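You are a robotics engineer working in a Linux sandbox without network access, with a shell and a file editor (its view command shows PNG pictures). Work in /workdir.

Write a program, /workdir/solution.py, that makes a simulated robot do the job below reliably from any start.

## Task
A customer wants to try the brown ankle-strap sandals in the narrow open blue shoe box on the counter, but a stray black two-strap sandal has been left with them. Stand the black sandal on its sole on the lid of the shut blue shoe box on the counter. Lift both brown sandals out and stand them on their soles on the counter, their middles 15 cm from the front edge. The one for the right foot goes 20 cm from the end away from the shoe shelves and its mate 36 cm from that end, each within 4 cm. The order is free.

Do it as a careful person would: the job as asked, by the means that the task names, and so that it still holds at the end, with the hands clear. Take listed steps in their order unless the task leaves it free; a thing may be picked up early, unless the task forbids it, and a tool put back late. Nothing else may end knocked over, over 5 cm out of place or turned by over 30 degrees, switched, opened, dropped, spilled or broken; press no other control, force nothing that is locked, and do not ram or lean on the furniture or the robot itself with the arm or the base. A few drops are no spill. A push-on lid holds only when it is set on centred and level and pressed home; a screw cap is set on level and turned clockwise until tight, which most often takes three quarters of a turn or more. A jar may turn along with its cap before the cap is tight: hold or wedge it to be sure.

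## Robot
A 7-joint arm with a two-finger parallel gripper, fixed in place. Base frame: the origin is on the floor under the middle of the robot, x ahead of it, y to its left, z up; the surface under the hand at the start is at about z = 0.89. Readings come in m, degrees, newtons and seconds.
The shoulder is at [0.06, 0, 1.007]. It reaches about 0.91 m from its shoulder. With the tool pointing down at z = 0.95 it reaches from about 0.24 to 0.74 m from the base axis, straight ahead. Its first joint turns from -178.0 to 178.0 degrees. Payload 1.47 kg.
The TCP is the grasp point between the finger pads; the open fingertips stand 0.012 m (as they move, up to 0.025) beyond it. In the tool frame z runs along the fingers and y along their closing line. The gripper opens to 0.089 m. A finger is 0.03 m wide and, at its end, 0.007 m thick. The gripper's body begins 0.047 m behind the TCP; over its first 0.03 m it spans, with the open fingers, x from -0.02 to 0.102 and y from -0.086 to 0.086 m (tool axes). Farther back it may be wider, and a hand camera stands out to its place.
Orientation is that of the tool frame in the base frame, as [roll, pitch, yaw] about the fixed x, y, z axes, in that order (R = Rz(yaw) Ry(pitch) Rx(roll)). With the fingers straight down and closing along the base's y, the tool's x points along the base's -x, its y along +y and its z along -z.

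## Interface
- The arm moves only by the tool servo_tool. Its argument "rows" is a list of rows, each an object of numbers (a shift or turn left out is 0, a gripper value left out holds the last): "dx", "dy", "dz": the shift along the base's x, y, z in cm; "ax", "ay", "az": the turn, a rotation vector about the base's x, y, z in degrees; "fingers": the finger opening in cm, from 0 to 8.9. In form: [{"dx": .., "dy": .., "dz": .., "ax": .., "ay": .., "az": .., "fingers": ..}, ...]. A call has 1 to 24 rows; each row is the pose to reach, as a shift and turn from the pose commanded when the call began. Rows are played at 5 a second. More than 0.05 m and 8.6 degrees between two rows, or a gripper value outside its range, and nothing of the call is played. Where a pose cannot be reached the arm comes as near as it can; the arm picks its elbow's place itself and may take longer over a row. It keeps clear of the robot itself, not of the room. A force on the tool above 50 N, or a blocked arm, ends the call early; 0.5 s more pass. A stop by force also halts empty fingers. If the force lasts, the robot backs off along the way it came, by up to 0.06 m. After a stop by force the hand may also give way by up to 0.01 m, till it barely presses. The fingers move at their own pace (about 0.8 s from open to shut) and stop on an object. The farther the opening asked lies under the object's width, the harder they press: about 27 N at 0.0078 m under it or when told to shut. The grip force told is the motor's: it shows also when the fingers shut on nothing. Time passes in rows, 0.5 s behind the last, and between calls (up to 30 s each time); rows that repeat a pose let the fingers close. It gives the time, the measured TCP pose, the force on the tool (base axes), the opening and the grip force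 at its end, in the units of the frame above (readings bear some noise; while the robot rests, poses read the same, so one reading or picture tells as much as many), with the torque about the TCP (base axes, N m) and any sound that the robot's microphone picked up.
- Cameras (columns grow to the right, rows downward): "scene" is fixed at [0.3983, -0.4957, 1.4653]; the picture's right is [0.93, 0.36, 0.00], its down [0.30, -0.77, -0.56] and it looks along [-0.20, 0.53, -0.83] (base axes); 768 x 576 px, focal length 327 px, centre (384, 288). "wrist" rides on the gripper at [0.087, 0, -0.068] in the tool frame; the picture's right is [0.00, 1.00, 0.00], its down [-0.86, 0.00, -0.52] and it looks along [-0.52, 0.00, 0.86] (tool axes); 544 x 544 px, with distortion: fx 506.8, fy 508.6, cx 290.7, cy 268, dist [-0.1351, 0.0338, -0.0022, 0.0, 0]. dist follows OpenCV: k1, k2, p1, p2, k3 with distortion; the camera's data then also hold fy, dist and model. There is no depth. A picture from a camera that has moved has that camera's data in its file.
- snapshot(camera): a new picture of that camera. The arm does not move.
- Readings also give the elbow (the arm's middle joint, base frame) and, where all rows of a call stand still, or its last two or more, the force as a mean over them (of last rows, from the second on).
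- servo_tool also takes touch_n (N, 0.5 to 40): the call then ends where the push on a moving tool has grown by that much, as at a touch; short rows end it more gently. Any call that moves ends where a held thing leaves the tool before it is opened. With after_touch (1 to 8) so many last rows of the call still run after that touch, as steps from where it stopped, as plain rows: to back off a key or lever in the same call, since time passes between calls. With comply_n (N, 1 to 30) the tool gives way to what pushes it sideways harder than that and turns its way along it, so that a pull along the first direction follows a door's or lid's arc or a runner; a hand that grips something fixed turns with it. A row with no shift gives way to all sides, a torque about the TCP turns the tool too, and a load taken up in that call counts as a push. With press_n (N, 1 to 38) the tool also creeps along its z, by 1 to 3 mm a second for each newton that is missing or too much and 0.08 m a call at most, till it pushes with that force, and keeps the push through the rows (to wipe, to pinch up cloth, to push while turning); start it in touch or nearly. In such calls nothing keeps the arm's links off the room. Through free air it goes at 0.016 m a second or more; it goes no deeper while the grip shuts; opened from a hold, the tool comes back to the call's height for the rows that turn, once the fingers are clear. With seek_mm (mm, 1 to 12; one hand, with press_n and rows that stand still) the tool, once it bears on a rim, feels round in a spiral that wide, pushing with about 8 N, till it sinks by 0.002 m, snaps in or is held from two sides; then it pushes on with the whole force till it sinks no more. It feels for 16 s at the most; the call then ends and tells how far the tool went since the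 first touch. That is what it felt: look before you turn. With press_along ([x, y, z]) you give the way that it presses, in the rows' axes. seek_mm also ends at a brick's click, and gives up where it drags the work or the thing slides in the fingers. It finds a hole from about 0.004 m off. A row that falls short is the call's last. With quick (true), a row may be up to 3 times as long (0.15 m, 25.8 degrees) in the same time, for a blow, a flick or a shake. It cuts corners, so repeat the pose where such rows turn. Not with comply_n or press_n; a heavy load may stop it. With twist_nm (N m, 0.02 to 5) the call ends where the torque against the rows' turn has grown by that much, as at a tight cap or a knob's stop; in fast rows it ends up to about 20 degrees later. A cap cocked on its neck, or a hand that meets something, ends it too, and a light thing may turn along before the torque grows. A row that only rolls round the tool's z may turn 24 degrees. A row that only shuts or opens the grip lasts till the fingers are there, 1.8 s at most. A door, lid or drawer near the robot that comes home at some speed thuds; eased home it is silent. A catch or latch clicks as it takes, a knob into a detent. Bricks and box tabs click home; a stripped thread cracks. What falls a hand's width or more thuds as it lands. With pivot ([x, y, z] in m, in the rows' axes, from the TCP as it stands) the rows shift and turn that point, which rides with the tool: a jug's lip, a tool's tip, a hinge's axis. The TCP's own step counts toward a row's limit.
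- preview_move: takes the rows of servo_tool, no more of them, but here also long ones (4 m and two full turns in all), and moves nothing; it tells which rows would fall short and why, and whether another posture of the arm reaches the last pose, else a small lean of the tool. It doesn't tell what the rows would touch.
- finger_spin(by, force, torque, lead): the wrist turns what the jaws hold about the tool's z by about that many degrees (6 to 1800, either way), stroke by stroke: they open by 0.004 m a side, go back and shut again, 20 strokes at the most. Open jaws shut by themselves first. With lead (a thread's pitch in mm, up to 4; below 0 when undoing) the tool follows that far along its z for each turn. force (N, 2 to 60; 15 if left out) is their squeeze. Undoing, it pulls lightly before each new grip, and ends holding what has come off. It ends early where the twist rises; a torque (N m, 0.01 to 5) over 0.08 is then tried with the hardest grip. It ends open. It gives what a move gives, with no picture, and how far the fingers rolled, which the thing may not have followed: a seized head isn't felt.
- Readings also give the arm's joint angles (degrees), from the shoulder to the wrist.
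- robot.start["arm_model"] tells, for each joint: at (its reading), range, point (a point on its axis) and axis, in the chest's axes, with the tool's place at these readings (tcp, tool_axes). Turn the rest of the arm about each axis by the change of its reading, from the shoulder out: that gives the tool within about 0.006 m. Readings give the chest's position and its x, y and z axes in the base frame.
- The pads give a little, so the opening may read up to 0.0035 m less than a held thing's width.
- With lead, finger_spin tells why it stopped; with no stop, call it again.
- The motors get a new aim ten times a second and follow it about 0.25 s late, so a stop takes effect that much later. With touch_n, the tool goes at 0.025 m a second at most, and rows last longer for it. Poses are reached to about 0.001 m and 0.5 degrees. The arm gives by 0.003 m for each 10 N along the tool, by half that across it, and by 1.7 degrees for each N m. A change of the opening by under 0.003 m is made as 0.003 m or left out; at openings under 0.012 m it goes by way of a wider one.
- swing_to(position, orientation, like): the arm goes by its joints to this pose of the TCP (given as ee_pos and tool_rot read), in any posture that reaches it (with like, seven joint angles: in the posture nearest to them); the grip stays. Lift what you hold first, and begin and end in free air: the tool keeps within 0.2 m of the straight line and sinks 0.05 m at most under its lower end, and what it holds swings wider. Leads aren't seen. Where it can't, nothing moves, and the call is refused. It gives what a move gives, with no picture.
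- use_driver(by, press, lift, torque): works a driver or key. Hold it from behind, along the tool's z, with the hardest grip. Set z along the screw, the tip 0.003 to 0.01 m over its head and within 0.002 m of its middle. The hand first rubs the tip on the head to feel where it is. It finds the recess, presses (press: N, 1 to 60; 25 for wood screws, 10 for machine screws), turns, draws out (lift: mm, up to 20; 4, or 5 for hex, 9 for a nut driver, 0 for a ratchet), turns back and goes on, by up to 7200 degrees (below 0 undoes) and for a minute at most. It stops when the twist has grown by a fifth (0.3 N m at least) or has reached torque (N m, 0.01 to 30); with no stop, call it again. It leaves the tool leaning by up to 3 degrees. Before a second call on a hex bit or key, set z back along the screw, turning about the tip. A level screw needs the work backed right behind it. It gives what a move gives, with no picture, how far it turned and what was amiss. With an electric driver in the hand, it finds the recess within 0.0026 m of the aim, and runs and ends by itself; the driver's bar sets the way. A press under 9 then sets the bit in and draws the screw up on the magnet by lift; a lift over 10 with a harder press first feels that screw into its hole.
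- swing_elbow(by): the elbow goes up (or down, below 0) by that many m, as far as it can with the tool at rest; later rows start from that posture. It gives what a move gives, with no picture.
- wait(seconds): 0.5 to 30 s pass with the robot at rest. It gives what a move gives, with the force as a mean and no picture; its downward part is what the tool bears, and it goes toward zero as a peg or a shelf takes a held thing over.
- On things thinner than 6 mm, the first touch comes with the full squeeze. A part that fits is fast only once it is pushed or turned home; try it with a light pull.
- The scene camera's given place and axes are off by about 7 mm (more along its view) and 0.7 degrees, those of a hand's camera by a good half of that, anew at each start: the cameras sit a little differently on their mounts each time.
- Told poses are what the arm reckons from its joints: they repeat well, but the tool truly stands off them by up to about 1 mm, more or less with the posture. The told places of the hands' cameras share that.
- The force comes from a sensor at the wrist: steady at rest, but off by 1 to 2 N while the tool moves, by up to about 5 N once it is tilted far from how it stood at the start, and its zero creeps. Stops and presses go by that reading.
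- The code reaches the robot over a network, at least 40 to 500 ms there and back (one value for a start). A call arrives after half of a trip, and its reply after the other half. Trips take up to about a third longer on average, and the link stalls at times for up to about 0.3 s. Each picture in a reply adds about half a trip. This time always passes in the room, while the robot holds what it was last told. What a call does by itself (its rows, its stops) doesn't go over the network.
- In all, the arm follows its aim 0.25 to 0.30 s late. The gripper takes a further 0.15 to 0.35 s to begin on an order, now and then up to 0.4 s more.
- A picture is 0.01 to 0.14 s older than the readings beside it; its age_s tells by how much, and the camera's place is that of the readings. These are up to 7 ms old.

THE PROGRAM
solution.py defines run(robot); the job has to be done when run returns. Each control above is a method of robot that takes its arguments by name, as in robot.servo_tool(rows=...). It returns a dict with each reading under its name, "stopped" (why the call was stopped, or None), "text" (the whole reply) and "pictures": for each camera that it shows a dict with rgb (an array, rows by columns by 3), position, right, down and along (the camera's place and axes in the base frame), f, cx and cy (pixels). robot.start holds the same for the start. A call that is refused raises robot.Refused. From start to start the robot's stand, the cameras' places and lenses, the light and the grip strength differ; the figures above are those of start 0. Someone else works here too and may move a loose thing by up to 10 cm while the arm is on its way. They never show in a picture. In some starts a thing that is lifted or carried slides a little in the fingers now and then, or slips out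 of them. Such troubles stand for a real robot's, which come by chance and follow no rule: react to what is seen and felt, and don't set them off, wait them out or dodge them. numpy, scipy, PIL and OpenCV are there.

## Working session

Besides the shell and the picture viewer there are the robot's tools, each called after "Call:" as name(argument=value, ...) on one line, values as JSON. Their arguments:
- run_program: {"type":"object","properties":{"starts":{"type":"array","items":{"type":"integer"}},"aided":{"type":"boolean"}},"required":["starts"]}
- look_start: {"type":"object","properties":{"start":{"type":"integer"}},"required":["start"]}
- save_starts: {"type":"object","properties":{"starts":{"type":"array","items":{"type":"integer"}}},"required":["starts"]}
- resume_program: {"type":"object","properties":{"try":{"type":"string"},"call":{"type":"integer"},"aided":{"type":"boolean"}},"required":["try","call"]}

Start 0 reads:
t: 0.0
ee_pos: [0.2418, -0.291, 1.219]
tool_rot: [180.0, 0.0, -180.0]
ft_force: [0.0, 0.0, 0.0]
torque: [0.0, 0.0, 0.0]
grip_width: 0.089
finger_force: 0.0
joint angles: [-56.8, -18.5, -0.8, 93.4, -0.3, 105.1, 122.3]
elbow: [0.036, 0.036, 1.302]
chest position: [0.0, -0.0001, 1.0071]
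chest axes: [[1.0, 0.0002, 0.0], [-0.0002, 1.0, 0.0], [0.0, 0.0, 1.0]]
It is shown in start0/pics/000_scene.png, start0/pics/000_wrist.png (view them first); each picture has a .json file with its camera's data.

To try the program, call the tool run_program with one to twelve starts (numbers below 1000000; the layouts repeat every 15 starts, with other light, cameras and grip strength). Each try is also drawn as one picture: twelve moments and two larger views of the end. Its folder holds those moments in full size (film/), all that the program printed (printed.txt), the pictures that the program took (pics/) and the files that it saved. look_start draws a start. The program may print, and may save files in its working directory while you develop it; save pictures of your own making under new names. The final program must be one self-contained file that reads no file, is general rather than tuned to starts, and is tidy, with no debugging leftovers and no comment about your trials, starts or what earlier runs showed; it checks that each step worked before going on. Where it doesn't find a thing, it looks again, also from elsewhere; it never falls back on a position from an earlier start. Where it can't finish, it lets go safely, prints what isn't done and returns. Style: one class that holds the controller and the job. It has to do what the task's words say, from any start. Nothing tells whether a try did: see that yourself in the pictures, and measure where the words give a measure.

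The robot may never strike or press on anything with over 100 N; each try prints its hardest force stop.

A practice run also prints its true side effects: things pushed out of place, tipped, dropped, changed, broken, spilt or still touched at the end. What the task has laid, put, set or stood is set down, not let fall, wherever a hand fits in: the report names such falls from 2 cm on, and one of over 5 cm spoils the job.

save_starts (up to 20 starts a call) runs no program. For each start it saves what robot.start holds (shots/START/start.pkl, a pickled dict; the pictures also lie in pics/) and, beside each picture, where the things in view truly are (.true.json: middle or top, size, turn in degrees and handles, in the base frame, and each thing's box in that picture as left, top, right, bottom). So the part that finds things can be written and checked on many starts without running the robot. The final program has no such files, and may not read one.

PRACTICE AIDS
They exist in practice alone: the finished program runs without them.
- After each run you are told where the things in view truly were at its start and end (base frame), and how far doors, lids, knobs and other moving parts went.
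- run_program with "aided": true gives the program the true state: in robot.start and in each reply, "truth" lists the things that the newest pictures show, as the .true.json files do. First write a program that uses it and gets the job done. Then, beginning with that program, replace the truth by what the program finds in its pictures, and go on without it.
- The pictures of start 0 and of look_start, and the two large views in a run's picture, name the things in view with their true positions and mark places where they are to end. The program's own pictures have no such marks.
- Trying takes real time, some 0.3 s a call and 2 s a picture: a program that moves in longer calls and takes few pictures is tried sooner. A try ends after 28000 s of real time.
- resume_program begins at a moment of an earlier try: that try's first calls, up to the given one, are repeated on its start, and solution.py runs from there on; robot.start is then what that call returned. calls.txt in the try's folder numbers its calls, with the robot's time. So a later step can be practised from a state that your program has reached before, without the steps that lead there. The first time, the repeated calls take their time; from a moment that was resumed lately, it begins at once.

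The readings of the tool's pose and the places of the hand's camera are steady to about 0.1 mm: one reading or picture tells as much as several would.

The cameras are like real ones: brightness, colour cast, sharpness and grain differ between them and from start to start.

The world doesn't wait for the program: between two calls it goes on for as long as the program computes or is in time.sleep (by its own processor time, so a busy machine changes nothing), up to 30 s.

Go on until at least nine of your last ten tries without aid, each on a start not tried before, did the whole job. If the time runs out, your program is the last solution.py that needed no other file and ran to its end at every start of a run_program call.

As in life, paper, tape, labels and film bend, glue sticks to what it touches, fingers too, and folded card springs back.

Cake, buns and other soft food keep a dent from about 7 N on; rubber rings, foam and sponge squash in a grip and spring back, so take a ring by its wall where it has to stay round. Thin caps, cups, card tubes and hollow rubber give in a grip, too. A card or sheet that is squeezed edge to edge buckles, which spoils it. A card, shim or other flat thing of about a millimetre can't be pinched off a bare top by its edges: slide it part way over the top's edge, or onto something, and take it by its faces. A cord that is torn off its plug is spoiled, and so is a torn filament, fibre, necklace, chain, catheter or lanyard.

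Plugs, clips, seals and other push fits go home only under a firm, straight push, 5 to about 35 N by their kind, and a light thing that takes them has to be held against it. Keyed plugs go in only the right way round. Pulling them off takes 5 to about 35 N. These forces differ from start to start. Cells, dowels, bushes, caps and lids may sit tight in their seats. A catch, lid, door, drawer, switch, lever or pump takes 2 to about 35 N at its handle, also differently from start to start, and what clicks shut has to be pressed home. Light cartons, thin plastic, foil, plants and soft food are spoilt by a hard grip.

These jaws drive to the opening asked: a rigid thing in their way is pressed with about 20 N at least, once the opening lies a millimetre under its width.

```bash
cd /workdir; ls -laR . | head -50; cat start0/pics/*.json; nproc; free -g; python3 -c "import cv2, scipy, numpy, sys; print(cv2.__version__, scipy.__version__, numpy.__version__, sys.version)"; pip list 2>/dev/null
```

```text
.:
total 16
drwxr-xr-x  4 agent agent 4096 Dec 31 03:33 .
drwxr-xr-x 22 root  root  4096 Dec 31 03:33 ..
drwxr-xr-x  2 agent agent 4096 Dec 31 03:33 pics
drwxr-xr-x  3 agent agent 4096 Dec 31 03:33 start0

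./pics:
total 8
drwxr-xr-x 2 agent agent 4096 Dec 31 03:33 .
drwxr-xr-x 4 agent agent 4096 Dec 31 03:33 ..

./start0:
total 12
drwxr-xr-x 3 agent agent 4096 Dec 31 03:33 .
drwxr-xr-x 4 agent agent 4096 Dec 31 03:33 ..
drwxr-xr-x 2 agent agent 4096 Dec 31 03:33 pics

./start0/pics:
total 1064
drwxr-xr-x 2 agent agent   4096 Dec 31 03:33 .
drwxr-xr-x 3 agent agent   4096 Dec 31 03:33 ..
-rw-r--r-- 1 agent agent    196 Jan  1  1970 000_scene.json
-rw-r--r-- 1 agent agent 632779 Jan  1  1970 000_scene.png
-rw-r--r-- 1 agent agent    274 Jan  1  1970 000_wrist.json
-rw-r--r-- 1 agent agent 436074 Jan  1  1970 000_wrist.png
{"position": [0.3983, -0.4957, 1.4653], "right": [0.932, 0.3624, 0.0], "down": [0.299, -0.7691, -0.5649], "along": [-0.2047, 0.5265, -0.8252], "f": 327.3, "cx": 384.0, "cy": 288.0, "age_s": 0.015}{"position": [0.1548, -0.2904, 1.2874], "right": [-0.0007, 1.0, -0.0006], "down": [0.8562, 0.0009, 0.5166], "along": [0.5166, -0.0002, -0.8562], "f": 506.8, "cx": 290.7, "cy": 268.0, "fy": 508.6, "dist": [-0.1351, 0.0338, -0.0022, 0.0, 0], "model": "radial", "age_s": 0.036}2
               total        used        free      shared  buff/cache   available
Mem:               3           0           3           0           0           3
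Swap:              0           0           0
4.12.0 1.16.1 2.3.5 3.13.15 (main, Aug  5 2026, 12:25:43) [GCC 15.3.0]
```

View /workdir/start0/pics/000_scene.png

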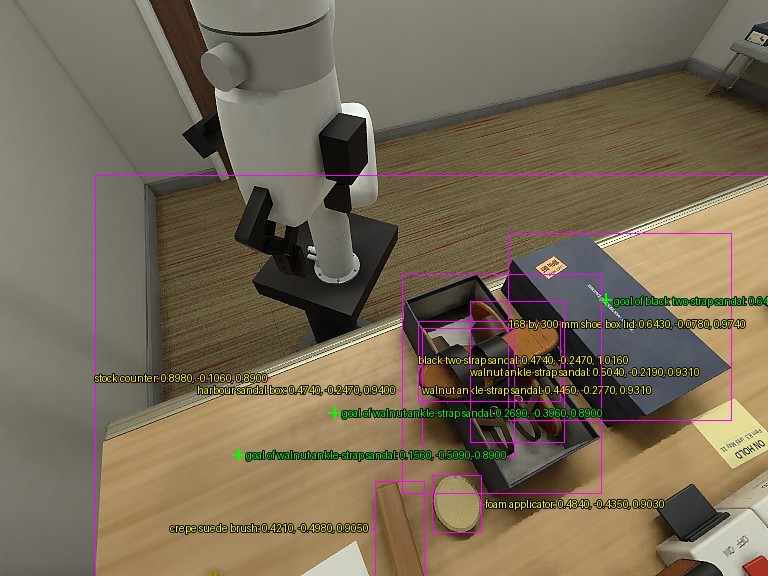

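View /workdir/start0/pics/000_wrist.png

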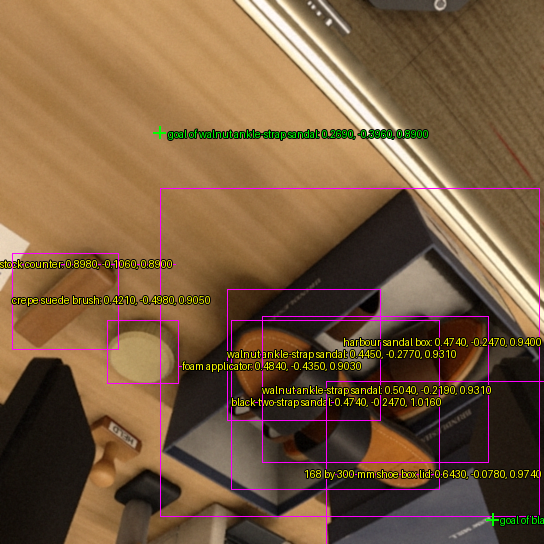

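Call:
save_starts(starts=[0,1,2,3,4,5,6,7,8,9,10,11,12,13,14,15,16,17,18,19])

```text
shots/0: start.pkl, pics/000_scene.true.json, pics/000_wrist.true.json
shots/1: start.pkl, pics/000_scene.true.json, pics/000_wrist.true.json
shots/2: start.pkl, pics/000_scene.true.json, pics/000_wrist.true.json
shots/3: start.pkl, pics/000_scene.true.json, pics/000_wrist.true.json
shots/4: start.pkl, pics/000_scene.true.json, pics/000_wrist.true.json
shots/5: start.pkl, pics/000_scene.true.json, pics/000_wrist.true.json
shots/6: start.pkl, pics/000_scene.true.json, pics/000_wrist.true.json
shots/7: start.pkl, pics/000_scene.true.json, pics/000_wrist.true.json
shots/8: start.pkl, pics/000_scene.true.json, pics/000_wrist.true.json
shots/9: start.pkl, pics/000_scene.true.json, pics/000_wrist.true.json
shots/10: start.pkl, pics/000_scene.true.json, pics/000_wrist.true.json
shots/11: start.pkl, pics/000_scene.true.json, pics/000_wrist.true.json
shots/12: start.pkl, pics/000_scene.true.json, pics/000_wrist.true.json
shots/13: start.pkl, pics/000_scene.true.json, pics/000_wrist.true.json
shots/14: start.pkl, pics/000_scene.true.json, pics/000_wrist.true.json
shots/15: start.pkl, pics/000_scene.true.json, pics/000_wrist.true.json
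shots/16: start.pkl, pics/000_scene.true.json, pics/000_wrist.true.json
shots/17: start.pkl, pics/000_scene.true.json, pics/000_wrist.true.json
shots/18: start.pkl, pics/000_scene.true.json, pics/000_wrist.true.json
shots/19: start.pkl, pics/000_scene.true.json, pics/000_wrist.true.json
```

```bash
cd /workdir; ls shots/0 shots/0/pics; cat shots/0/pics/000_scene.true.json; echo; cat shots/0/pics/000_wrist.true.json; echo; python3 -c "
import pickle
d=pickle.load(open('shots/0/start.pkl','rb'))
for k,v in d.items():
    if k=='pictures':
        for c,p in v.items():
            print(c,{a:(b.shape if hasattr(b,'shape') else b) for a,b in p.items()})
    else: print(k,v)
"
```

```text
shots/0:
pics
start.pkl

shots/0/pics:
000_scene.json
000_scene.png
000_scene.true.json
000_wrist.json
000_wrist.png
000_wrist.true.json
{"time_s": 0.0, "things": [{"name": "black two-strap sandal", "centre": [0.474, -0.247, 1.016], "size": [0.235, 0.079, 0.051], "yaw": -135.0, "tilt": 0, "foot_top_z": [0.99, 1.041], "box": [418, 321, 560, 401]}, {"name": "168 by 300 mm shoe box lid", "centre": [0.643, -0.078, 0.974], "size": [0.175, 0.307, 0.028], "yaw": -135.0, "tilt": 0, "foot_top_z": [0.96, 0.988], "box": [508, 233, 731, 420]}, {"name": "walnut ankle-strap sandal", "centre": [0.445, -0.277, 0.931], "size": [0.251, 0.082, 0.052], "yaw": 135.0, "tilt": 88, "foot_top_z": [0.878, 0.985], "box": [422, 328, 514, 456]}, {"name": "stock counter", "top": [0.898, -0.106, 0.89], "size": [1.94, 0.74], "yaw": -135.0, "box": [95, 175, 768, 576]}, {"name": "walnut ankle-strap sandal", "centre": [0.504, -0.219, 0.931], "size": [0.251, 0.082, 0.052], "yaw": 135.0, "tilt": 88, "foot_top_z": [0.878, 0.985], "box": [470, 301, 564, 442]}, {"name": "harbour sandal box", "centre": [0.474, -0.247, 0.94], "size":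 [0.146, 0.3, 0.1], "yaw": -135.0, "tilt": 0, "foot_top_z": [0.89, 0.99], "box": [402, 274, 601, 493]}, {"name": "crepe suede brush", "centre": [0.421, -0.498, 0.905], "size": [0.12, 0.034, 0.03], "yaw": -51.0, "tilt": 0, "foot_top_z": [0.89, 0.92], "box": [375, 481, 424, 576]}, {"name": "foam applicator", "centre": [0.484, -0.435, 0.903], "corners": [[0.508, -0.458, 0.911], [0.508, -0.412, 0.911], [0.461, -0.412, 0.911], [0.461, -0.458, 0.911]], "top_z": 0.916, "box": [432, 475, 481, 532]}]}
{"time_s": 0.0, "things": [{"name": "black two-strap sandal", "centre": [0.474, -0.247, 1.016], "size": [0.235, 0.079, 0.051], "yaw": -135.0, "tilt": 0, "foot_top_z": [0.99, 1.041], "box": [231, 320, 439, 489]}, {"name": "168 by 300 mm shoe box lid", "centre": [0.643, -0.078, 0.974], "size": [0.175, 0.307, 0.028], "yaw": -135.0, "tilt": 0, "foot_top_z": [0.96, 0.988], "box": [326, 381, 592, 572]}, {"name": "walnut ankle-strap sandal", "centre": [0.445, -0.277, 0.931], "size": [0.251, 0.082, 0.052], "yaw": 135.0, "tilt": 88, "foot_top_z": [0.878, 0.985], "box": [227, 289, 380, 420]}, {"name": "stock counter", "top": [0.898, -0.106, 0.89], "size": [1.94, 0.74], "yaw": -135.0, "box": [-2, -27, 584, 559]}, {"name": "walnut ankle-strap sandal", "centre": [0.504, -0.219, 0.931], "size": [0.251, 0.082, 0.052], "yaw": 135.0, "tilt": 88, "foot_top_z": [0.878, 0.985], "box": [262, 316, 488, 462]}, {"name": "harbour sandal box", "centre": [0.474, -0.247, 0.94], "size": [0.146, 0.3, 0.1], "yaw": -135.0, "tilt": 0, "foot_top_z": [0.89, 0.99], "box": [160, 188, 539, 516]}, {"name": "crepe suede brush", "centre": [0.421, -0.498, 0.905], "size": [0.12, 0.034, 0.03], "yaw": -51.0, "tilt": 0, "foot_top_z": [0.89, 0.92], "box": [12, 253, 118, 349]}, {"name": "foam applicator", "centre": [0.484, -0.435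, 0.903], "corners": [[0.508, -0.458, 0.911], [0.508, -0.412, 0.911], [0.461, -0.412, 0.911], [0.461, -0.458, 0.911]], "top_z": 0.916, "box": [107, 320, 178, 383]}]}
stopped None
text t: 0.0
ee_pos: [0.2418, -0.291, 1.219]
tool_rot: [180.0, 0.0, -180.0]
ft_force: [0.0, 0.0, 0.0]
torque: [0.0, 0.0, 0.0]
grip_width: 0.089
finger_force: 0.0
joint angles: [-56.8, -18.5, -0.8, 93.4, -0.3, 105.1, 122.3]
elbow: [0.036, 0.036, 1.302]
chest position: [0.0, -0.0001, 1.0071]
chest axes: [[1.0, 0.0002, 0.0], [-0.0002, 1.0, 0.0], [0.0, 0.0, 1.0]]
t 0.0
ee_pos [0.2418, -0.291, 1.219]
tool_rot [180.0, 0.0, -180.0]
ft_force [0.0, 0.0, 0.0]
torque [0.0, 0.0, 0.0]
grip_width 0.089
finger_force 0.0
joint angles [-56.8, -18.5, -0.8, 93.4, -0.3, 105.1, 122.3]
elbow [0.036, 0.036, 1.302]
chest position [0.0, -0.0001, 1.0071]
chest axes [[1.0, 0.0002, 0.0], [-0.0002, 1.0, 0.0], [0.0, 0.0, 1.0]]
scene {'position': (3,), 'right': (3,), 'down': (3,), 'along': (3,), 'f': 327.3, 'cx': 384.0, 'cy': 288.0, 'age_s': 0.015, 'rgb': (576, 768, 3)}
wrist {'position': (3,), 'right': (3,), 'down': (3,), 'along': (3,), 'f': 506.8, 'cx': 290.7, 'cy': 268.0, 'fy': 508.6, 'dist': (5,), 'model': 'radial', 'age_s': 0.036, 'rgb': (544, 544, 3)}
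arm_model {'at': [-56.84, -18.51, -0.82, 93.37, -0.31, 105.13, 122.3], 'range': [[-175.0, 175.0], [-116.0, 118.0], [-175.0, 175.0], [-3.0, 181.0], [-175.0, 175.0], [-95.0, 178.0], [-175.0, 175.0]], 'point': [[0.06, 0.0, 0.0], [0.06, 0.0, 0.0], [0.0091, 0.0779, 0.2778], [0.0357, 0.0358, 0.2945], [0.2013, -0.2267, 0.4587], [0.2013, -0.2267, 0.4587], [0.2419, -0.291, 0.3617]], 'axis': [[0.0, 0.0, 1.0], [0.8371, 0.547, 0.0], [-0.1736, 0.2658, 0.9483], [0.8445, 0.5356, 0.0045], [0.516, -0.8158, 0.2611], [0.8452, 0.5344, -0.0007], [-0.0006, -0.0004, -1.0]], 'slides': [False, False, False, False, False, False, False], 'tcp': [0.2418, -0.2911, 0.212], 'tool_axes': [[-1.0, 0.0, 0.0006], [0.0, 1.0, -0.0004], [-0.0006, -0.0004, -1.0]]}
```

```bash
cd /workdir; mkdir -p v; cat > mont.py <<'E'
import sys, cv2, numpy as np
def mont(files, cols, out, scale=1.0, labels=None):
    ims=[cv2.imread(f) if isinstance(f,str) else f for f in files]
    h=max(i.shape[0] for i in ims); w=max(i.shape[1] for i in ims)
    rows=(len(ims)+cols-1)//cols
    M=np.zeros((rows*h,cols*w,3),np.uint8)
    for k,i in enumerate(ims):
        i=i.copy()
        if labels: cv2.putText(i,str(labels[k]),(5,25),0,0.8,(0,255,255),2)
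        M[(k//cols)*h:(k//cols)*h+i.shape[0],(k%cols)*w:(k%cols)*w+i.shape[1]]=i
    if scale!=1: M=cv2.resize(M,None,fx=scale,fy=scale,interpolation=cv2.INTER_AREA if scale<1 else cv2.INTER_CUBIC)
    cv2.imwrite(out,M)
E
python3 -c "
from mont import *
for a,r in enumerate([range(0,4),range(4,8),range(8,12),range(12,16)]):
    mont([f'shots/{i}/pics/000_scene.png' for i in r],2,f'v/s{a}.png',1,list(r))
mont([f'shots/{i}/pics/000_wrist.png' for i in range(16)],4,f'v/w.png',0.75,list(range(16)))
"
python3 -c "
import json,pickle
for i in range(20):
    d=pickle.load(open(f'shots/{i}/start.pkl','rb'))
    print(i,d['ee_pos'],d['tool_rot'],d['chest position'],d['pictures']['scene']['position'],d['pictures']['scene']['f'])
    for t in json.load(open(f'shots/{i}/pics/000_scene.true.json'))['things']:
        print('    ',t['name'],t.get('centre',t.get('top')),t.get('size'),t.get('yaw'),t.get('tilt'),t.get('foot_top_z'))
"
```

```text
0 [0.2418, -0.291, 1.219] [180.0, 0.0, -180.0] [0.0, -0.0001, 1.0071] [ 0.3983 -0.4957  1.4653] 327.3
     black two-strap sandal [0.474, -0.247, 1.016] [0.235, 0.079, 0.051] -135.0 0 [0.99, 1.041]
     168 by 300 mm shoe box lid [0.643, -0.078, 0.974] [0.175, 0.307, 0.028] -135.0 0 [0.96, 0.988]
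     walnut ankle-strap sandal [0.445, -0.277, 0.931] [0.251, 0.082, 0.052] 135.0 88 [0.878, 0.985]
     stock counter [0.898, -0.106, 0.89] [1.94, 0.74] -135.0 None None
     walnut ankle-strap sandal [0.504, -0.219, 0.931] [0.251, 0.082, 0.052] 135.0 88 [0.878, 0.985]
     harbour sandal box [0.474, -0.247, 0.94] [0.146, 0.3, 0.1] -135.0 0 [0.89, 0.99]
     crepe suede brush [0.421, -0.498, 0.905] [0.12, 0.034, 0.03] -51.0 0 [0.89, 0.92]
     foam applicator [0.484, -0.435, 0.903] None None None None
1 [0.154, -0.3778, 1.2405] [-180.0, 0.0, -180.0] [-0.0001, 0.0001, 1.0072] [ 0.3994 -0.4964  1.6247] 304.5
     black two-strap sandal [0.51, -0.283, 1.016] [0.235, 0.079, 0.051] -135.0 0 [0.99, 1.041]
     168 by 300 mm shoe box lid [0.679, -0.113, 0.974] [0.175, 0.307, 0.028] -135.0 0 [0.96, 0.988]
     walnut ankle-strap sandal [0.48, -0.313, 0.931] [0.251, 0.082, 0.052] 135.0 88 [0.878, 0.985]
     stock counter [0.933, -0.141, 0.89] [1.94, 0.74] -135.0 None None
     walnut ankle-strap sandal [0.539, -0.254, 0.931] [0.251, 0.082, 0.052] 135.0 88 [0.878, 0.985]
2 [0.3708, -0.2772, 1.159] [-180.0, 0.1, -180.0] [0.0, 0.0, 1.0069] [0.2241 0.6437 1.4689] 362.4
     black two-strap sandal [0.58, -0.283, 1.016] [0.235, 0.079, 0.051] -135.0 0 [0.99, 1.041]
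     168 by 300 mm shoe box lid [0.75, -0.113, 0.974] [0.175, 0.307, 0.028] -135.0 0 [0.96, 0.988]
     walnut ankle-strap sandal [0.551, -0.313, 0.931] [0.251, 0.082, 0.052] 135.0 88 [0.878, 0.985]
     stock counter [1.004, -0.141, 0.89] [1.94, 0.74] -135.0 None None
     walnut ankle-strap sandal [0.61, -0.254, 0.931] [0.251, 0.082, 0.052] 135.0 88 [0.878, 0.985]
     harbour sandal box [0.58, -0.283, 0.94] [0.146, 0.3, 0.1] -135.0 0 [0.89, 0.99]
     foam applicator [0.591, -0.47, 0.903] None None None None
     crepe suede brush [0.527, -0.534, 0.905] [0.12, 0.034, 0.03] -51.0 0 [0.89, 0.92]
     old sale sticker [0.649, -0.06, 0.988] [0.05, 0.03, 0.0] -125.0 0 [0.988, 0.989]
3 [0.4066, 0.0259, 1.237] [180.0, 0.0, -179.9] [-0.0, -0.0, 1.007] [ 0.4005 -0.4956  1.6252] 272.7
     black two-strap sandal [0.474, -0.247, 1.016] [0.235, 0.079, 0.051] -135.0 0 [0.99, 1.041]
     168 by 300 mm shoe box lid [0.643, -0.078, 0.974] [0.175, 0.307, 0.028] -135.0 0 [0.96, 0.988]
     walnut ankle-strap sandal [0.445, -0.277, 0.931] [0.251, 0.082, 0.052] 135.0 88 [0.878, 0.985]
     stock counter [0.898, -0.106, 0.89] [1.94, 0.74] -135.0 None None
     walnut ankle-strap sandal [0.504, -0.219, 0.931] [0.251, 0.082, 0.052] 135.0 88 [0.878, 0.985]
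     old sale sticker [0.543, -0.025, 0.988] [0.05, 0.03, 0.0] -125.0 0 [0.988, 0.989]
     fern sandal box [0.643, -0.078, 0.938] [0.168, 0.3, 0.096] -135.0 0 [0.89, 0.986]
     harbour sandal box [0.474, -0.247, 0.94] [0.146, 0.3, 0.1] -135.0 0 [0.89, 0.99]
4 [0.3065, -0.2302, 1.1731] [-179.9, 0.1, 179.8] [0.0, 0.0001, 1.007] [ 0.2221 -0.4992  1.6242] 334.7
     black two-strap sandal [0.51, -0.283, 1.016] [0.235, 0.079, 0.051] -135.0 0 [0.99, 1.041]
     168 by 300 mm shoe box lid [0.679, -0.113, 0.974] [0.175, 0.307, 0.028] -135.0 0 [0.96, 0.988]
     walnut ankle-strap sandal [0.48, -0.313, 0.931] [0.251, 0.082, 0.052] 135.0 88 [0.878, 0.985]
     stock counter [0.933, -0.141, 0.89] [1.94, 0.74] -135.0 None None
     walnut ankle-strap sandal [0.539, -0.254, 0.931] [0.251, 0.082, 0.052] 135.0 88 [0.878, 0.985]
     harbour sandal box [0.509, -0.283, 0.94] [0.146, 0.3, 0.1] -135.0 0 [0.89, 0.99]
     old sale sticker [0.578, -0.06, 0.988] [0.05, 0.03, 0.0] -125.0 0 [0.988, 0.989]
     foam applicator [0.52, -0.47, 0.903] None None None None
     crepe suede brush [0.456, -0.534, 0.905] [0.12, 0.034, 0.03] -51.0 0 [0.89, 0.92]
5 [0.3898, 0.0356, 1.2329] [-179.6, 0.1, 179.9] [0.0001, -0.0001, 1.0071] [ 0.3989 -0.4961  1.625 ] 351.0
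     black two-strap sandal [0.58, -0.283, 1.016] [0.235, 0.079, 0.051] -135.0 0 [0.99, 1.041]
     168 by 300 mm shoe box lid [0.75, -0.113, 0.974] [0.175, 0.307, 0.028] -135.0 0 [0.96, 0.988]
     walnut ankle-strap sandal [0.551, -0.313, 0.931] [0.251, 0.082, 0.052] 135.0 88 [0.878, 0.985]
     stock counter [1.004, -0.141, 0.89] [1.94, 0.74] -135.0 None None
     walnut ankle-strap sandal [0.61, -0.254, 0.931] [0.251, 0.082, 0.052] 135.0 88 [0.878, 0.985]
     old sale sticker [0.649, -0.06, 0.988] [0.05, 0.03, 0.0] -125.0 0 [0.988, 0.989]
6 [0.3337, -0.292, 1.1837] [-180.0, 0.1, -180.0] [-0.0001, 0.0002, 1.007] [ 0.3987 -0.496   1.465 ] 398.6
     black two-strap sandal [0.474, -0.247, 1.016] [0.235, 0.079, 0.051] -135.0 0 [0.99, 1.041]
     168 by 300 mm shoe box lid [0.643, -0.078, 0.974] [0.175, 0.307, 0.028] -135.0 0 [0.96, 0.988]
     walnut ankle-strap sandal [0.445, -0.277, 0.931] [0.251, 0.082, 0.052] 135.0 88 [0.878, 0.985]
     walnut ankle-strap sandal [0.504, -0.219, 0.931] [0.251, 0.082, 0.052] 135.0 88 [0.878, 0.985]
     harbour sandal box [0.474, -0.247, 0.94] [0.146, 0.3, 0.1] -135.0 0 [0.89, 0.99]
     foam applicator [0.484, -0.435, 0.903] None None None None
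     crepe suede brush [0.421, -0.498, 0.905] [0.12, 0.034, 0.03] -51.0 0 [0.89, 0.92]
     old sale sticker [0.543, -0.025, 0.988] [0.05, 0.03, 0.0] -125.0 0 [0.988, 0.989]
     new hold card [0.364, -0.59, 0.89] [0.102, 0.076, 0.0] -131.0 0 [0.89, 0.89]
     VOID stamp [0.552, -0.551, 0.929] [0.062, 0.032, 0.078] -130.0 0 [0.89, 0.968]
     HELD stamp [0.619, -0.491, 0.926] [0.06, 0.03, 0.072] -143.0 0 [0.89, 0.962]
7 [0.3587, -0.0198, 1.2463] [179.9, 0.0, 180.0] [-0.0, 0.0001, 1.0069] [ 0.398  -0.4913  1.6171] 359.6
     black two-strap sandal [0.51, -0.283, 1.016] [0.235, 0.079, 0.051] -135.0 0 [0.99, 1.041]
     168 by 300 mm shoe box lid [0.679, -0.113, 0.974] [0.175, 0.307, 0.028] -135.0 0 [0.96, 0.988]
     walnut ankle-strap sandal [0.48, -0.313, 0.931] [0.251, 0.082, 0.052] 135.0 88 [0.878, 0.985]
     stock counter [0.933, -0.141, 0.89] [1.94, 0.74] -135.0 None None
     walnut ankle-strap sandal [0.539, -0.254, 0.931] [0.251, 0.082, 0.052] 135.0 88 [0.878, 0.985]
     old sale sticker [0.578, -0.06, 0.988] [0.05, 0.03, 0.0] -125.0 0 [0.988, 0.989]
     harbour sandal box [0.509, -0.283, 0.94] [0.146, 0.3, 0.1] -135.0 0 [0.89, 0.99]
8 [0.2094, -0.3209, 1.2108] [180.0, -0.1, 180.0] [-0.0001, -0.0, 1.007] [ 0.3991 -0.4967  1.4646] 323.1
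     black two-strap sandal [0.58, -0.283, 1.016] [0.235, 0.079, 0.051] -135.0 0 [0.99, 1.041]
     168 by 300 mm shoe box lid [0.75, -0.113, 0.974] [0.175, 0.307, 0.028] -135.0 0 [0.96, 0.988]
     walnut ankle-strap sandal [0.551, -0.313, 0.931] [0.251, 0.082, 0.052] 135.0 88 [0.878, 0.985]
     stock counter [1.004, -0.141, 0.89] [1.94, 0.74] -135.0 None None
     walnut ankle-strap sandal [0.61, -0.254, 0.931] [0.251, 0.082, 0.052] 135.0 88 [0.878, 0.985]
9 [0.2132, -0.3286, 1.2461] [-180.0, 0.0, 180.0] [0.0, 0.0, 1.0069] [ 0.3978 -0.4975  1.6246] 342.7
     black two-strap sandal [0.474, -0.247, 1.016] [0.235, 0.079, 0.051] -135.0 0 [0.99, 1.041]
     168 by 300 mm shoe box lid [0.643, -0.078, 0.974] [0.175, 0.307, 0.028] -135.0 0 [0.96, 0.988]
     walnut ankle-strap sandal [0.445, -0.277, 0.931] [0.251, 0.082, 0.052] 135.0 88 [0.878, 0.985]
     stock counter [0.898, -0.106, 0.89] [1.94, 0.74] -135.0 None None
     walnut ankle-strap sandal [0.504, -0.219, 0.931] [0.251, 0.082, 0.052] 135.0 88 [0.878, 0.985]
     harbour sandal box [0.474, -0.247, 0.94] [0.146, 0.3, 0.1] -135.0 0 [0.89, 0.99]
     crepe suede brush [0.421, -0.498, 0.905] [0.12, 0.034, 0.03] -51.0 0 [0.89, 0.92]
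     foam applicator [0.484, -0.435, 0.903] None None None None
10 [0.3912, 0.0208, 1.2344] [180.0, 0.0, -179.9] [0.0001, -0.0, 1.007] [ 0.3984 -0.6452  1.6256] 368.3
     black two-strap sandal [0.51, -0.283, 1.016] [0.235, 0.079, 0.051] -135.0 0 [0.99, 1.041]
     168 by 300 mm shoe box lid [0.679, -0.113, 0.974] [0.175, 0.307, 0.028] -135.0 0 [0.96, 0.988]
     walnut ankle-strap sandal [0.48, -0.313, 0.931] [0.251, 0.082, 0.052] 135.0 88 [0.878, 0.985]
     stock counter [0.933, -0.141, 0.89] [1.94, 0.74] -135.0 None None
     walnut ankle-strap sandal [0.539, -0.254, 0.931] [0.251, 0.082, 0.052] 135.0 88 [0.878, 0.985]
     old sale sticker [0.578, -0.06, 0.988] [0.05, 0.03, 0.0] -125.0 0 [0.988, 0.989]
     fern sandal box [0.679, -0.113, 0.938] [0.168, 0.3, 0.096] -135.0 0 [0.89, 0.986]
11 [0.3905, -0.0314, 1.2454] [180.0, 0.0, -179.9] [-0.0002, 0.0, 1.007] [ 0.4003 -0.4961  1.6248] 316.2
     black two-strap sandal [0.58, -0.283, 1.016] [0.235, 0.079, 0.051] -135.0 0 [0.99, 1.041]
     168 by 300 mm shoe box lid [0.75, -0.113, 0.974] [0.175, 0.307, 0.028] -135.0 0 [0.96, 0.988]
     walnut ankle-strap sandal [0.551, -0.313, 0.931] [0.251, 0.082, 0.052] 135.0 88 [0.878, 0.985]
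     stock counter [1.004, -0.141, 0.89] [1.94, 0.74] -135.0 None None
     walnut ankle-strap sandal [0.61, -0.254, 0.931] [0.251, 0.082, 0.052] 135.0 88 [0.878, 0.985]
     old sale sticker [0.649, -0.06, 0.988] [0.05, 0.03, 0.0] -125.0 0 [0.988, 0.989]
12 [0.3778, -0.1706, 1.1904] [-179.9, 0.0, 179.8] [0.0001, 0.0, 1.0067] [0.2202 0.4929 1.468 ] 394.3
     black two-strap sandal [0.51, -0.283, 1.016] [0.235, 0.079, 0.051] -135.0 0 [0.99, 1.041]
     168 by 300 mm shoe box lid [0.679, -0.113, 0.974] [0.175, 0.307, 0.028] -135.0 0 [0.96, 0.988]
     walnut ankle-strap sandal [0.48, -0.313, 0.931] [0.251, 0.082, 0.052] 135.0 88 [0.878, 0.985]
     stock counter [0.933, -0.141, 0.89] [1.94, 0.74] -135.0 None None
     walnut ankle-strap sandal [0.539, -0.254, 0.931] [0.251, 0.082, 0.052] 135.0 88 [0.878, 0.985]
     old sale sticker [0.578, -0.06, 0.988] [0.05, 0.03, 0.0] -125.0 0 [0.988, 0.989]
     harbour sandal box [0.509, -0.283, 0.94] [0.146, 0.3, 0.1] -135.0 0 [0.89, 0.99]
     fern sandal box [0.679, -0.113, 0.938] [0.168, 0.3, 0.096] -135.0 0 [0.89, 0.986]
13 [0.3324, -0.3222, 1.1734] [-180.0, 0.0, -180.0] [0.0001, 0.0, 1.007] [0.2239 0.6436 1.4689] 331.6
     black two-strap sandal [0.58, -0.283, 1.016] [0.235, 0.079, 0.051] -135.0 0 [0.99, 1.041]
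     168 by 300 mm shoe box lid [0.75, -0.113, 0.974] [0.175, 0.307, 0.028] -135.0 0 [0.96, 0.988]
     walnut ankle-strap sandal [0.551, -0.313, 0.931] [0.251, 0.082, 0.052] 135.0 88 [0.878, 0.985]
     stock counter [1.004, -0.141, 0.89] [1.94, 0.74] -135.0 None None
     walnut ankle-strap sandal [0.61, -0.254, 0.931] [0.251, 0.082, 0.052] 135.0 88 [0.878, 0.985]
     harbour sandal box [0.58, -0.283, 0.94] [0.146, 0.3, 0.1] -135.0 0 [0.89, 0.99]
     crepe suede brush [0.527, -0.534, 0.905] [0.12, 0.034, 0.03] -51.0 0 [0.89, 0.92]
     foam applicator [0.591, -0.47, 0.903] None None None None
     new hold card [0.47, -0.626, 0.89] [0.102, 0.076, 0.0] -131.0 0 [0.89, 0.89]
14 [0.2607, -0.292, 1.2448] [179.9, 0.0, -180.0] [-0.0001, -0.0001, 1.007] [ 0.3984 -0.6462  1.625 ] 355.0
     black two-strap sandal [0.58, -0.283, 1.016] [0.235, 0.079, 0.051] -135.0 0 [0.99, 1.041]
     168 by 300 mm shoe box lid [0.75, -0.113, 0.974] [0.175, 0.307, 0.028] -135.0 0 [0.96, 0.988]
     walnut ankle-strap sandal [0.551, -0.313, 0.931] [0.251, 0.082, 0.052] 135.0 88 [0.878, 0.985]
     stock counter [1.004, -0.141, 0.89] [1.94, 0.74] -135.0 None None
     walnut ankle-strap sandal [0.61, -0.254, 0.931] [0.251, 0.082, 0.052] 135.0 88 [0.878, 0.985]
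15 [0.2944, -0.3373, 1.1958] [-180.0, 0.1, -180.0] [-0.0, -0.0001, 1.0071] [ 0.3985 -0.4951  1.4657] 311.9
     black two-strap sandal [0.474, -0.248, 1.016] [0.235, 0.079, 0.051] -135.0 0 [0.99, 1.041]
     168 by 300 mm shoe box lid [0.643, -0.078, 0.974] [0.175, 0.307, 0.028] -135.0 0 [0.96, 0.988]
     walnut ankle-strap sandal [0.445, -0.277, 0.931] [0.251, 0.082, 0.052] 135.0 88 [0.878, 0.985]
     stock counter [0.898, -0.106, 0.89] [1.94, 0.74] -135.0 None None
     walnut ankle-strap sandal [0.504, -0.219, 0.931] [0.251, 0.082, 0.052] 135.0 88 [0.878, 0.985]
     harbour sandal box [0.474, -0.247, 0.94] [0.146, 0.3, 0.1] -135.0 0 [0.89, 0.99]
     crepe suede brush [0.421, -0.499, 0.905] [0.12, 0.034, 0.03] -51.0 0 [0.89, 0.92]
     foam applicator [0.484, -0.435, 0.903] None None None None
     new hold card [0.364, -0.59, 0.89] [0.102, 0.076, 0.0] -131.0 0 [0.89, 0.89]
     VOID stamp [0.552, -0.552, 0.929] [0.062, 0.032, 0.078] -130.0 0 [0.89, 0.968]
     old sale sticker [0.543, -0.025, 0.988] [0.05, 0.03, 0.0] -125.0 0 [0.988, 0.989]
16 [0.3172, -0.2751, 1.153] [180.0, 0.0, -179.9] [-0.0001, 0.0001, 1.0071] [ 0.3978 -0.4976  1.6246] 314.3
     black two-strap sandal [0.51, -0.283, 1.016] [0.235, 0.079, 0.051] -135.0 0 [0.99, 1.041]
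     168 by 300 mm shoe box lid [0.679, -0.113, 0.974] [0.175, 0.307, 0.028] -135.0 0 [0.96, 0.988]
     walnut ankle-strap sandal [0.48, -0.313, 0.931] [0.251, 0.082, 0.052] 135.0 88 [0.878, 0.985]
     stock counter [0.933, -0.141, 0.89] [1.94, 0.74] -135.0 None None
     walnut ankle-strap sandal [0.539, -0.254, 0.931] [0.251, 0.082, 0.052] 135.0 88 [0.878, 0.985]
     harbour sandal box [0.509, -0.283, 0.94] [0.146, 0.3, 0.1] -135.0 0 [0.89, 0.99]
     old sale sticker [0.578, -0.06, 0.988] [0.05, 0.03, 0.0] -125.0 0 [0.988, 0.989]
     foam applicator [0.52, -0.47, 0.903] None None None None
     crepe suede brush [0.456, -0.534, 0.905] [0.12, 0.034, 0.03] -51.0 0 [0.89, 0.92]
     new hold card [0.4, -0.626, 0.89] [0.102, 0.076, 0.0] -131.0 0 [0.89, 0.89]
17 [0.3712, -0.1252, 1.2273] [-180.0, 0.0, -180.0] [0.0001, 0.0001, 1.0071] [ 0.0555 -0.4994  1.626 ] 257.4
     black two-strap sandal [0.58, -0.283, 1.016] [0.235, 0.079, 0.051] -135.0 0 [0.99, 1.041]
     168 by 300 mm shoe box lid [0.75, -0.113, 0.974] [0.175, 0.307, 0.028] -135.0 0 [0.96, 0.988]
     walnut ankle-strap sandal [0.551, -0.313, 0.931] [0.251, 0.082, 0.052] 135.0 88 [0.878, 0.985]
     walnut ankle-strap sandal [0.61, -0.254, 0.931] [0.251, 0.082, 0.052] 135.0 88 [0.878, 0.985]
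     old sale sticker [0.649, -0.06, 0.988] [0.05, 0.03, 0.0] -125.0 0 [0.988, 0.989]
     harbour sandal box [0.58, -0.283, 0.94] [0.146, 0.3, 0.1] -135.0 0 [0.89, 0.99]
18 [0.3222, -0.2916, 1.2317] [180.0, 0.0, -180.0] [-0.0001, 0.0001, 1.007] [0.0525 0.6437 1.6274] 376.9
     black two-strap sandal [0.474, -0.248, 1.016] [0.235, 0.079, 0.051] -135.0 0 [0.99, 1.041]
     168 by 300 mm shoe box lid [0.643, -0.078, 0.974] [0.175, 0.307, 0.028] -135.0 0 [0.96, 0.988]
     walnut ankle-strap sandal [0.445, -0.277, 0.931] [0.251, 0.082, 0.052] 135.0 88 [0.878, 0.985]
     stock counter [0.898, -0.106, 0.89] [1.94, 0.74] -135.0 None None
     walnut ankle-strap sandal [0.504, -0.219, 0.931] [0.251, 0.082, 0.052] 135.0 88 [0.878, 0.985]
     harbour sandal box [0.474, -0.247, 0.94] [0.146, 0.3, 0.1] -135.0 0 [0.89, 0.99]
     foam applicator [0.484, -0.435, 0.903] None None None None
     crepe suede brush [0.421, -0.499, 0.905] [0.12, 0.034, 0.03] -51.0 0 [0.89, 0.92]
     old sale sticker [0.543, -0.025, 0.988] [0.05, 0.03, 0.0] -125.0 0 [0.988, 0.989]
19 [0.3733, -0.193, 1.2083] [180.0, 0.0, -180.0] [-0.0001, 0.0, 1.0069] [ 0.4016 -0.6472  1.6245] 336.9
     black two-strap sandal [0.51, -0.283, 1.016] [0.235, 0.079, 0.051] -135.0 0 [0.99, 1.041]
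     168 by 300 mm shoe box lid [0.679, -0.113, 0.974] [0.175, 0.307, 0.028] -135.0 0 [0.96, 0.988]
     walnut ankle-strap sandal [0.48, -0.313, 0.931] [0.251, 0.082, 0.052] 135.0 88 [0.878, 0.985]
     stock counter [0.933, -0.141, 0.89] [1.94, 0.74] -135.0 None None
     walnut ankle-strap sandal [0.539, -0.254, 0.931] [0.251, 0.082, 0.052] 135.0 88 [0.878, 0.985]
     old sale sticker [0.578, -0.06, 0.988] [0.05, 0.03, 0.0] -125.0 0 [0.988, 0.989]
     harbour sandal box [0.509, -0.283, 0.94] [0.146, 0.3, 0.1] -135.0 0 [0.89, 0.99]
     fern sandal box [0.679, -0.113, 0.938] [0.168, 0.3, 0.096] -135.0 0 [0.89, 0.986]
     foam applicator [0.52, -0.47, 0.903] None None None None
```

View /workdir/v/s0.png

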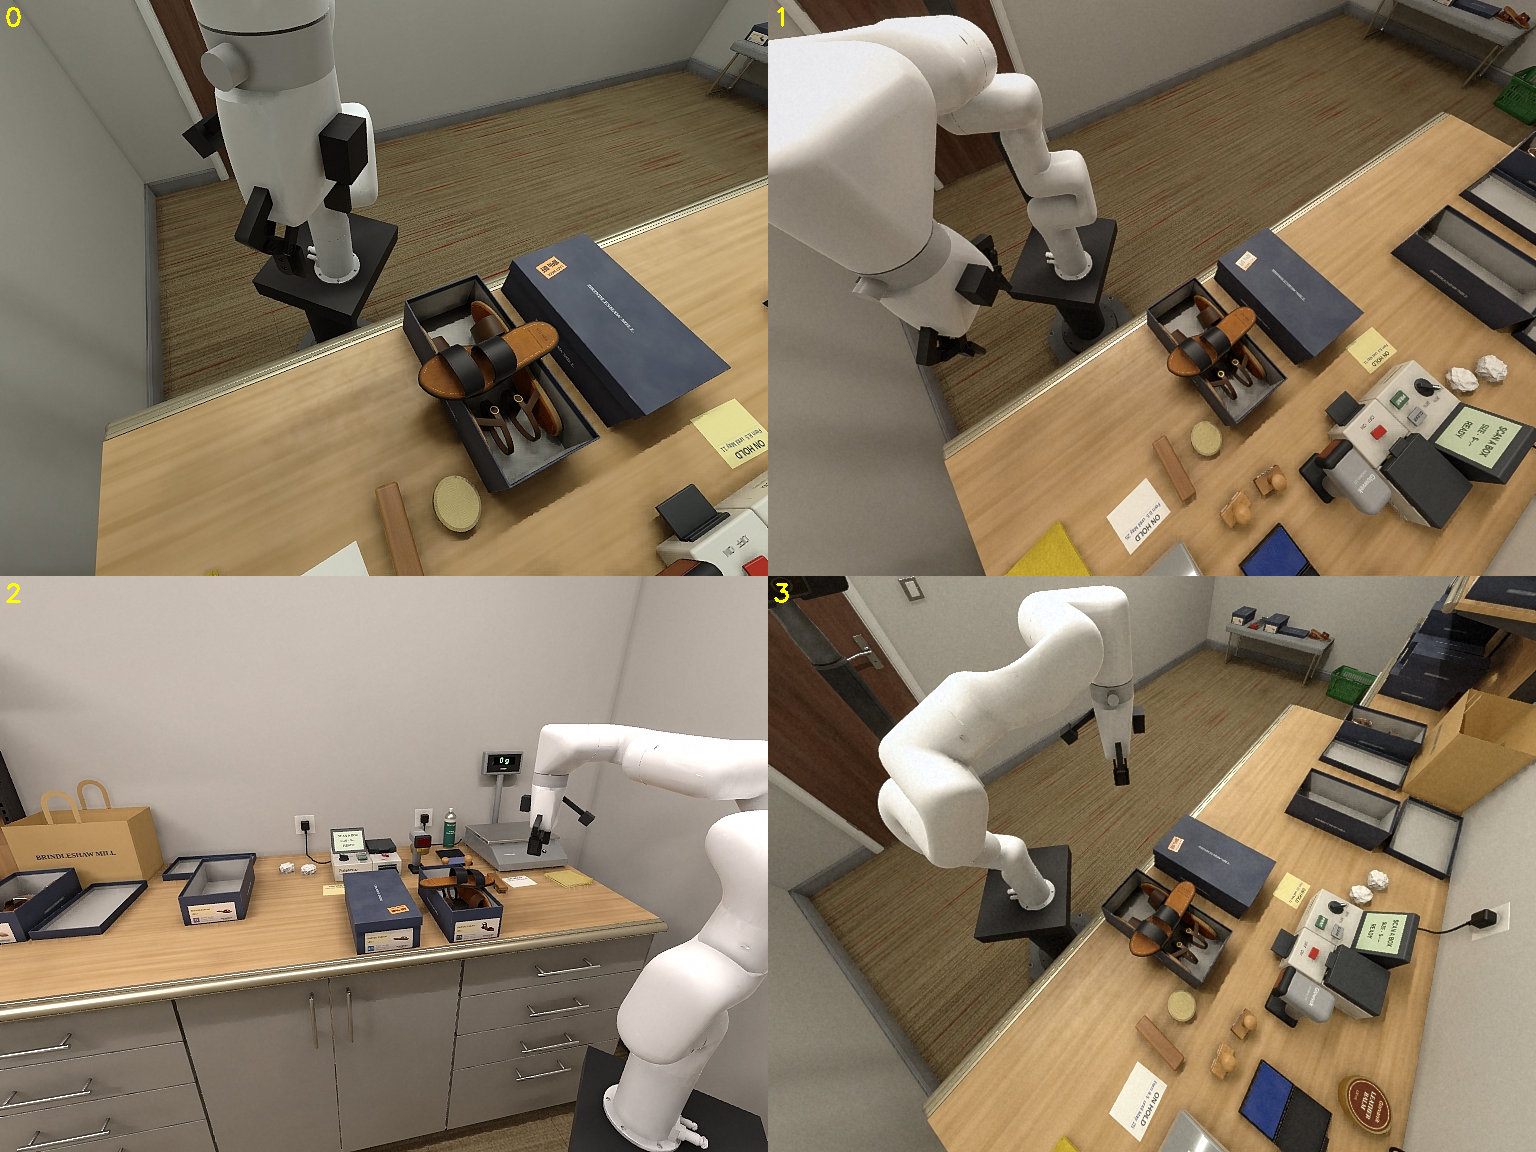

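View /workdir/v/w.png

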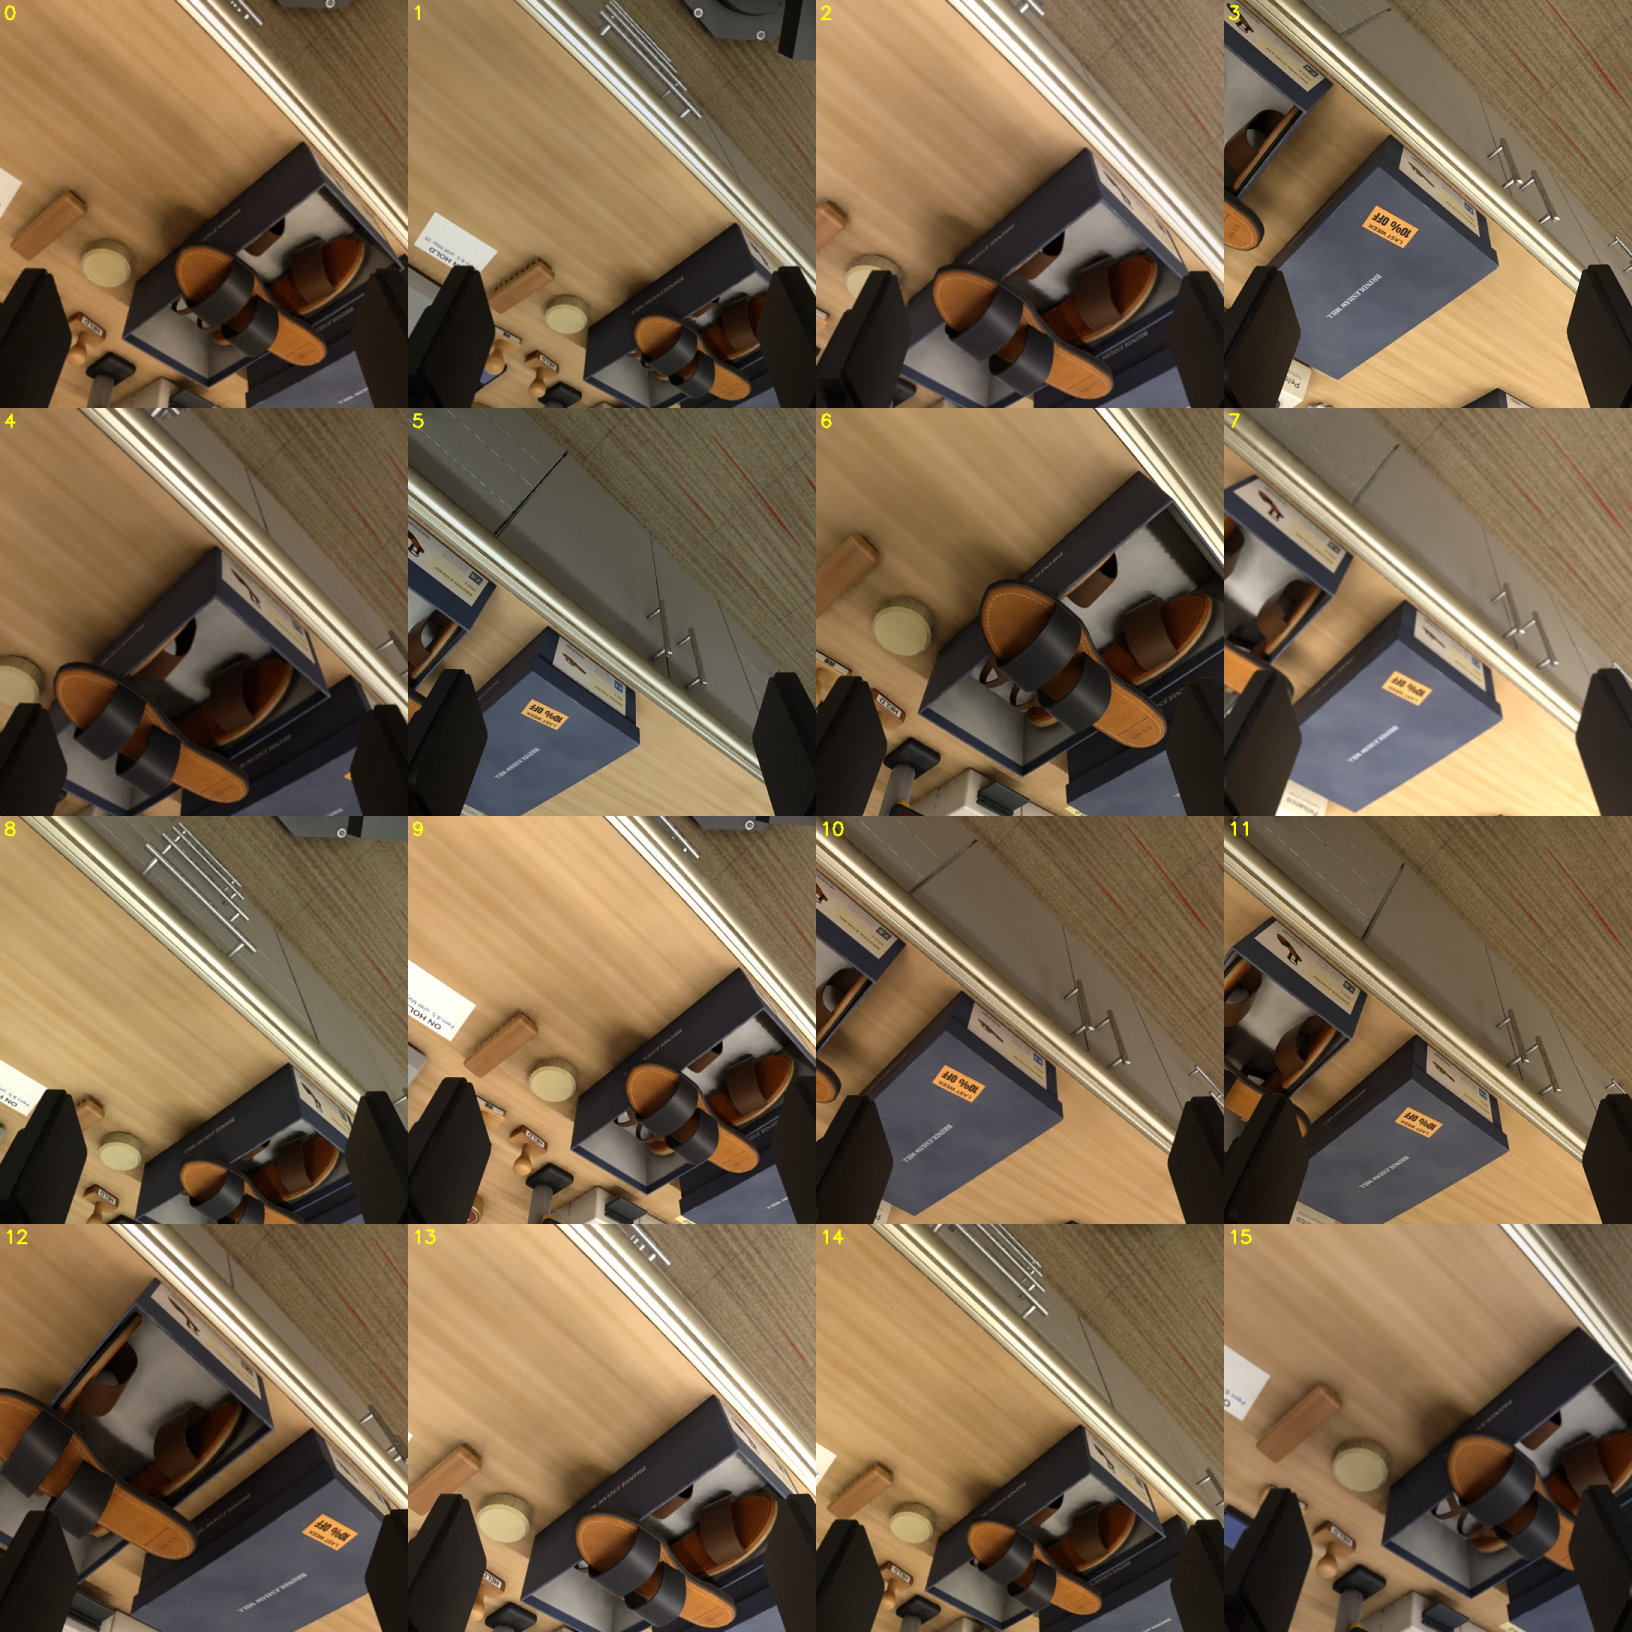

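```bash
cd /workdir; python3 -c "
from mont import *
mont([f'shots/{i}/pics/000_scene.png' for i in range(4,20)],4,f'v/s1.png',0.55,list(range(4,20)))
im=cv2.imread('shots/6/pics/000_scene.png'); 
import json
b=[t for t in json.load(open('shots/6/pics/000_scene.true.json'))['things'] if 'harbour' in t['name']][0]['box']
cv2.imwrite('v/c.png',cv2.resize(im[b[1]-10:b[3]+10,b[0]-10:b[2]+10],None,fx=4,fy=4,interpolation=cv2.INTER_CUBIC))
"
```

```text
(no output)
```

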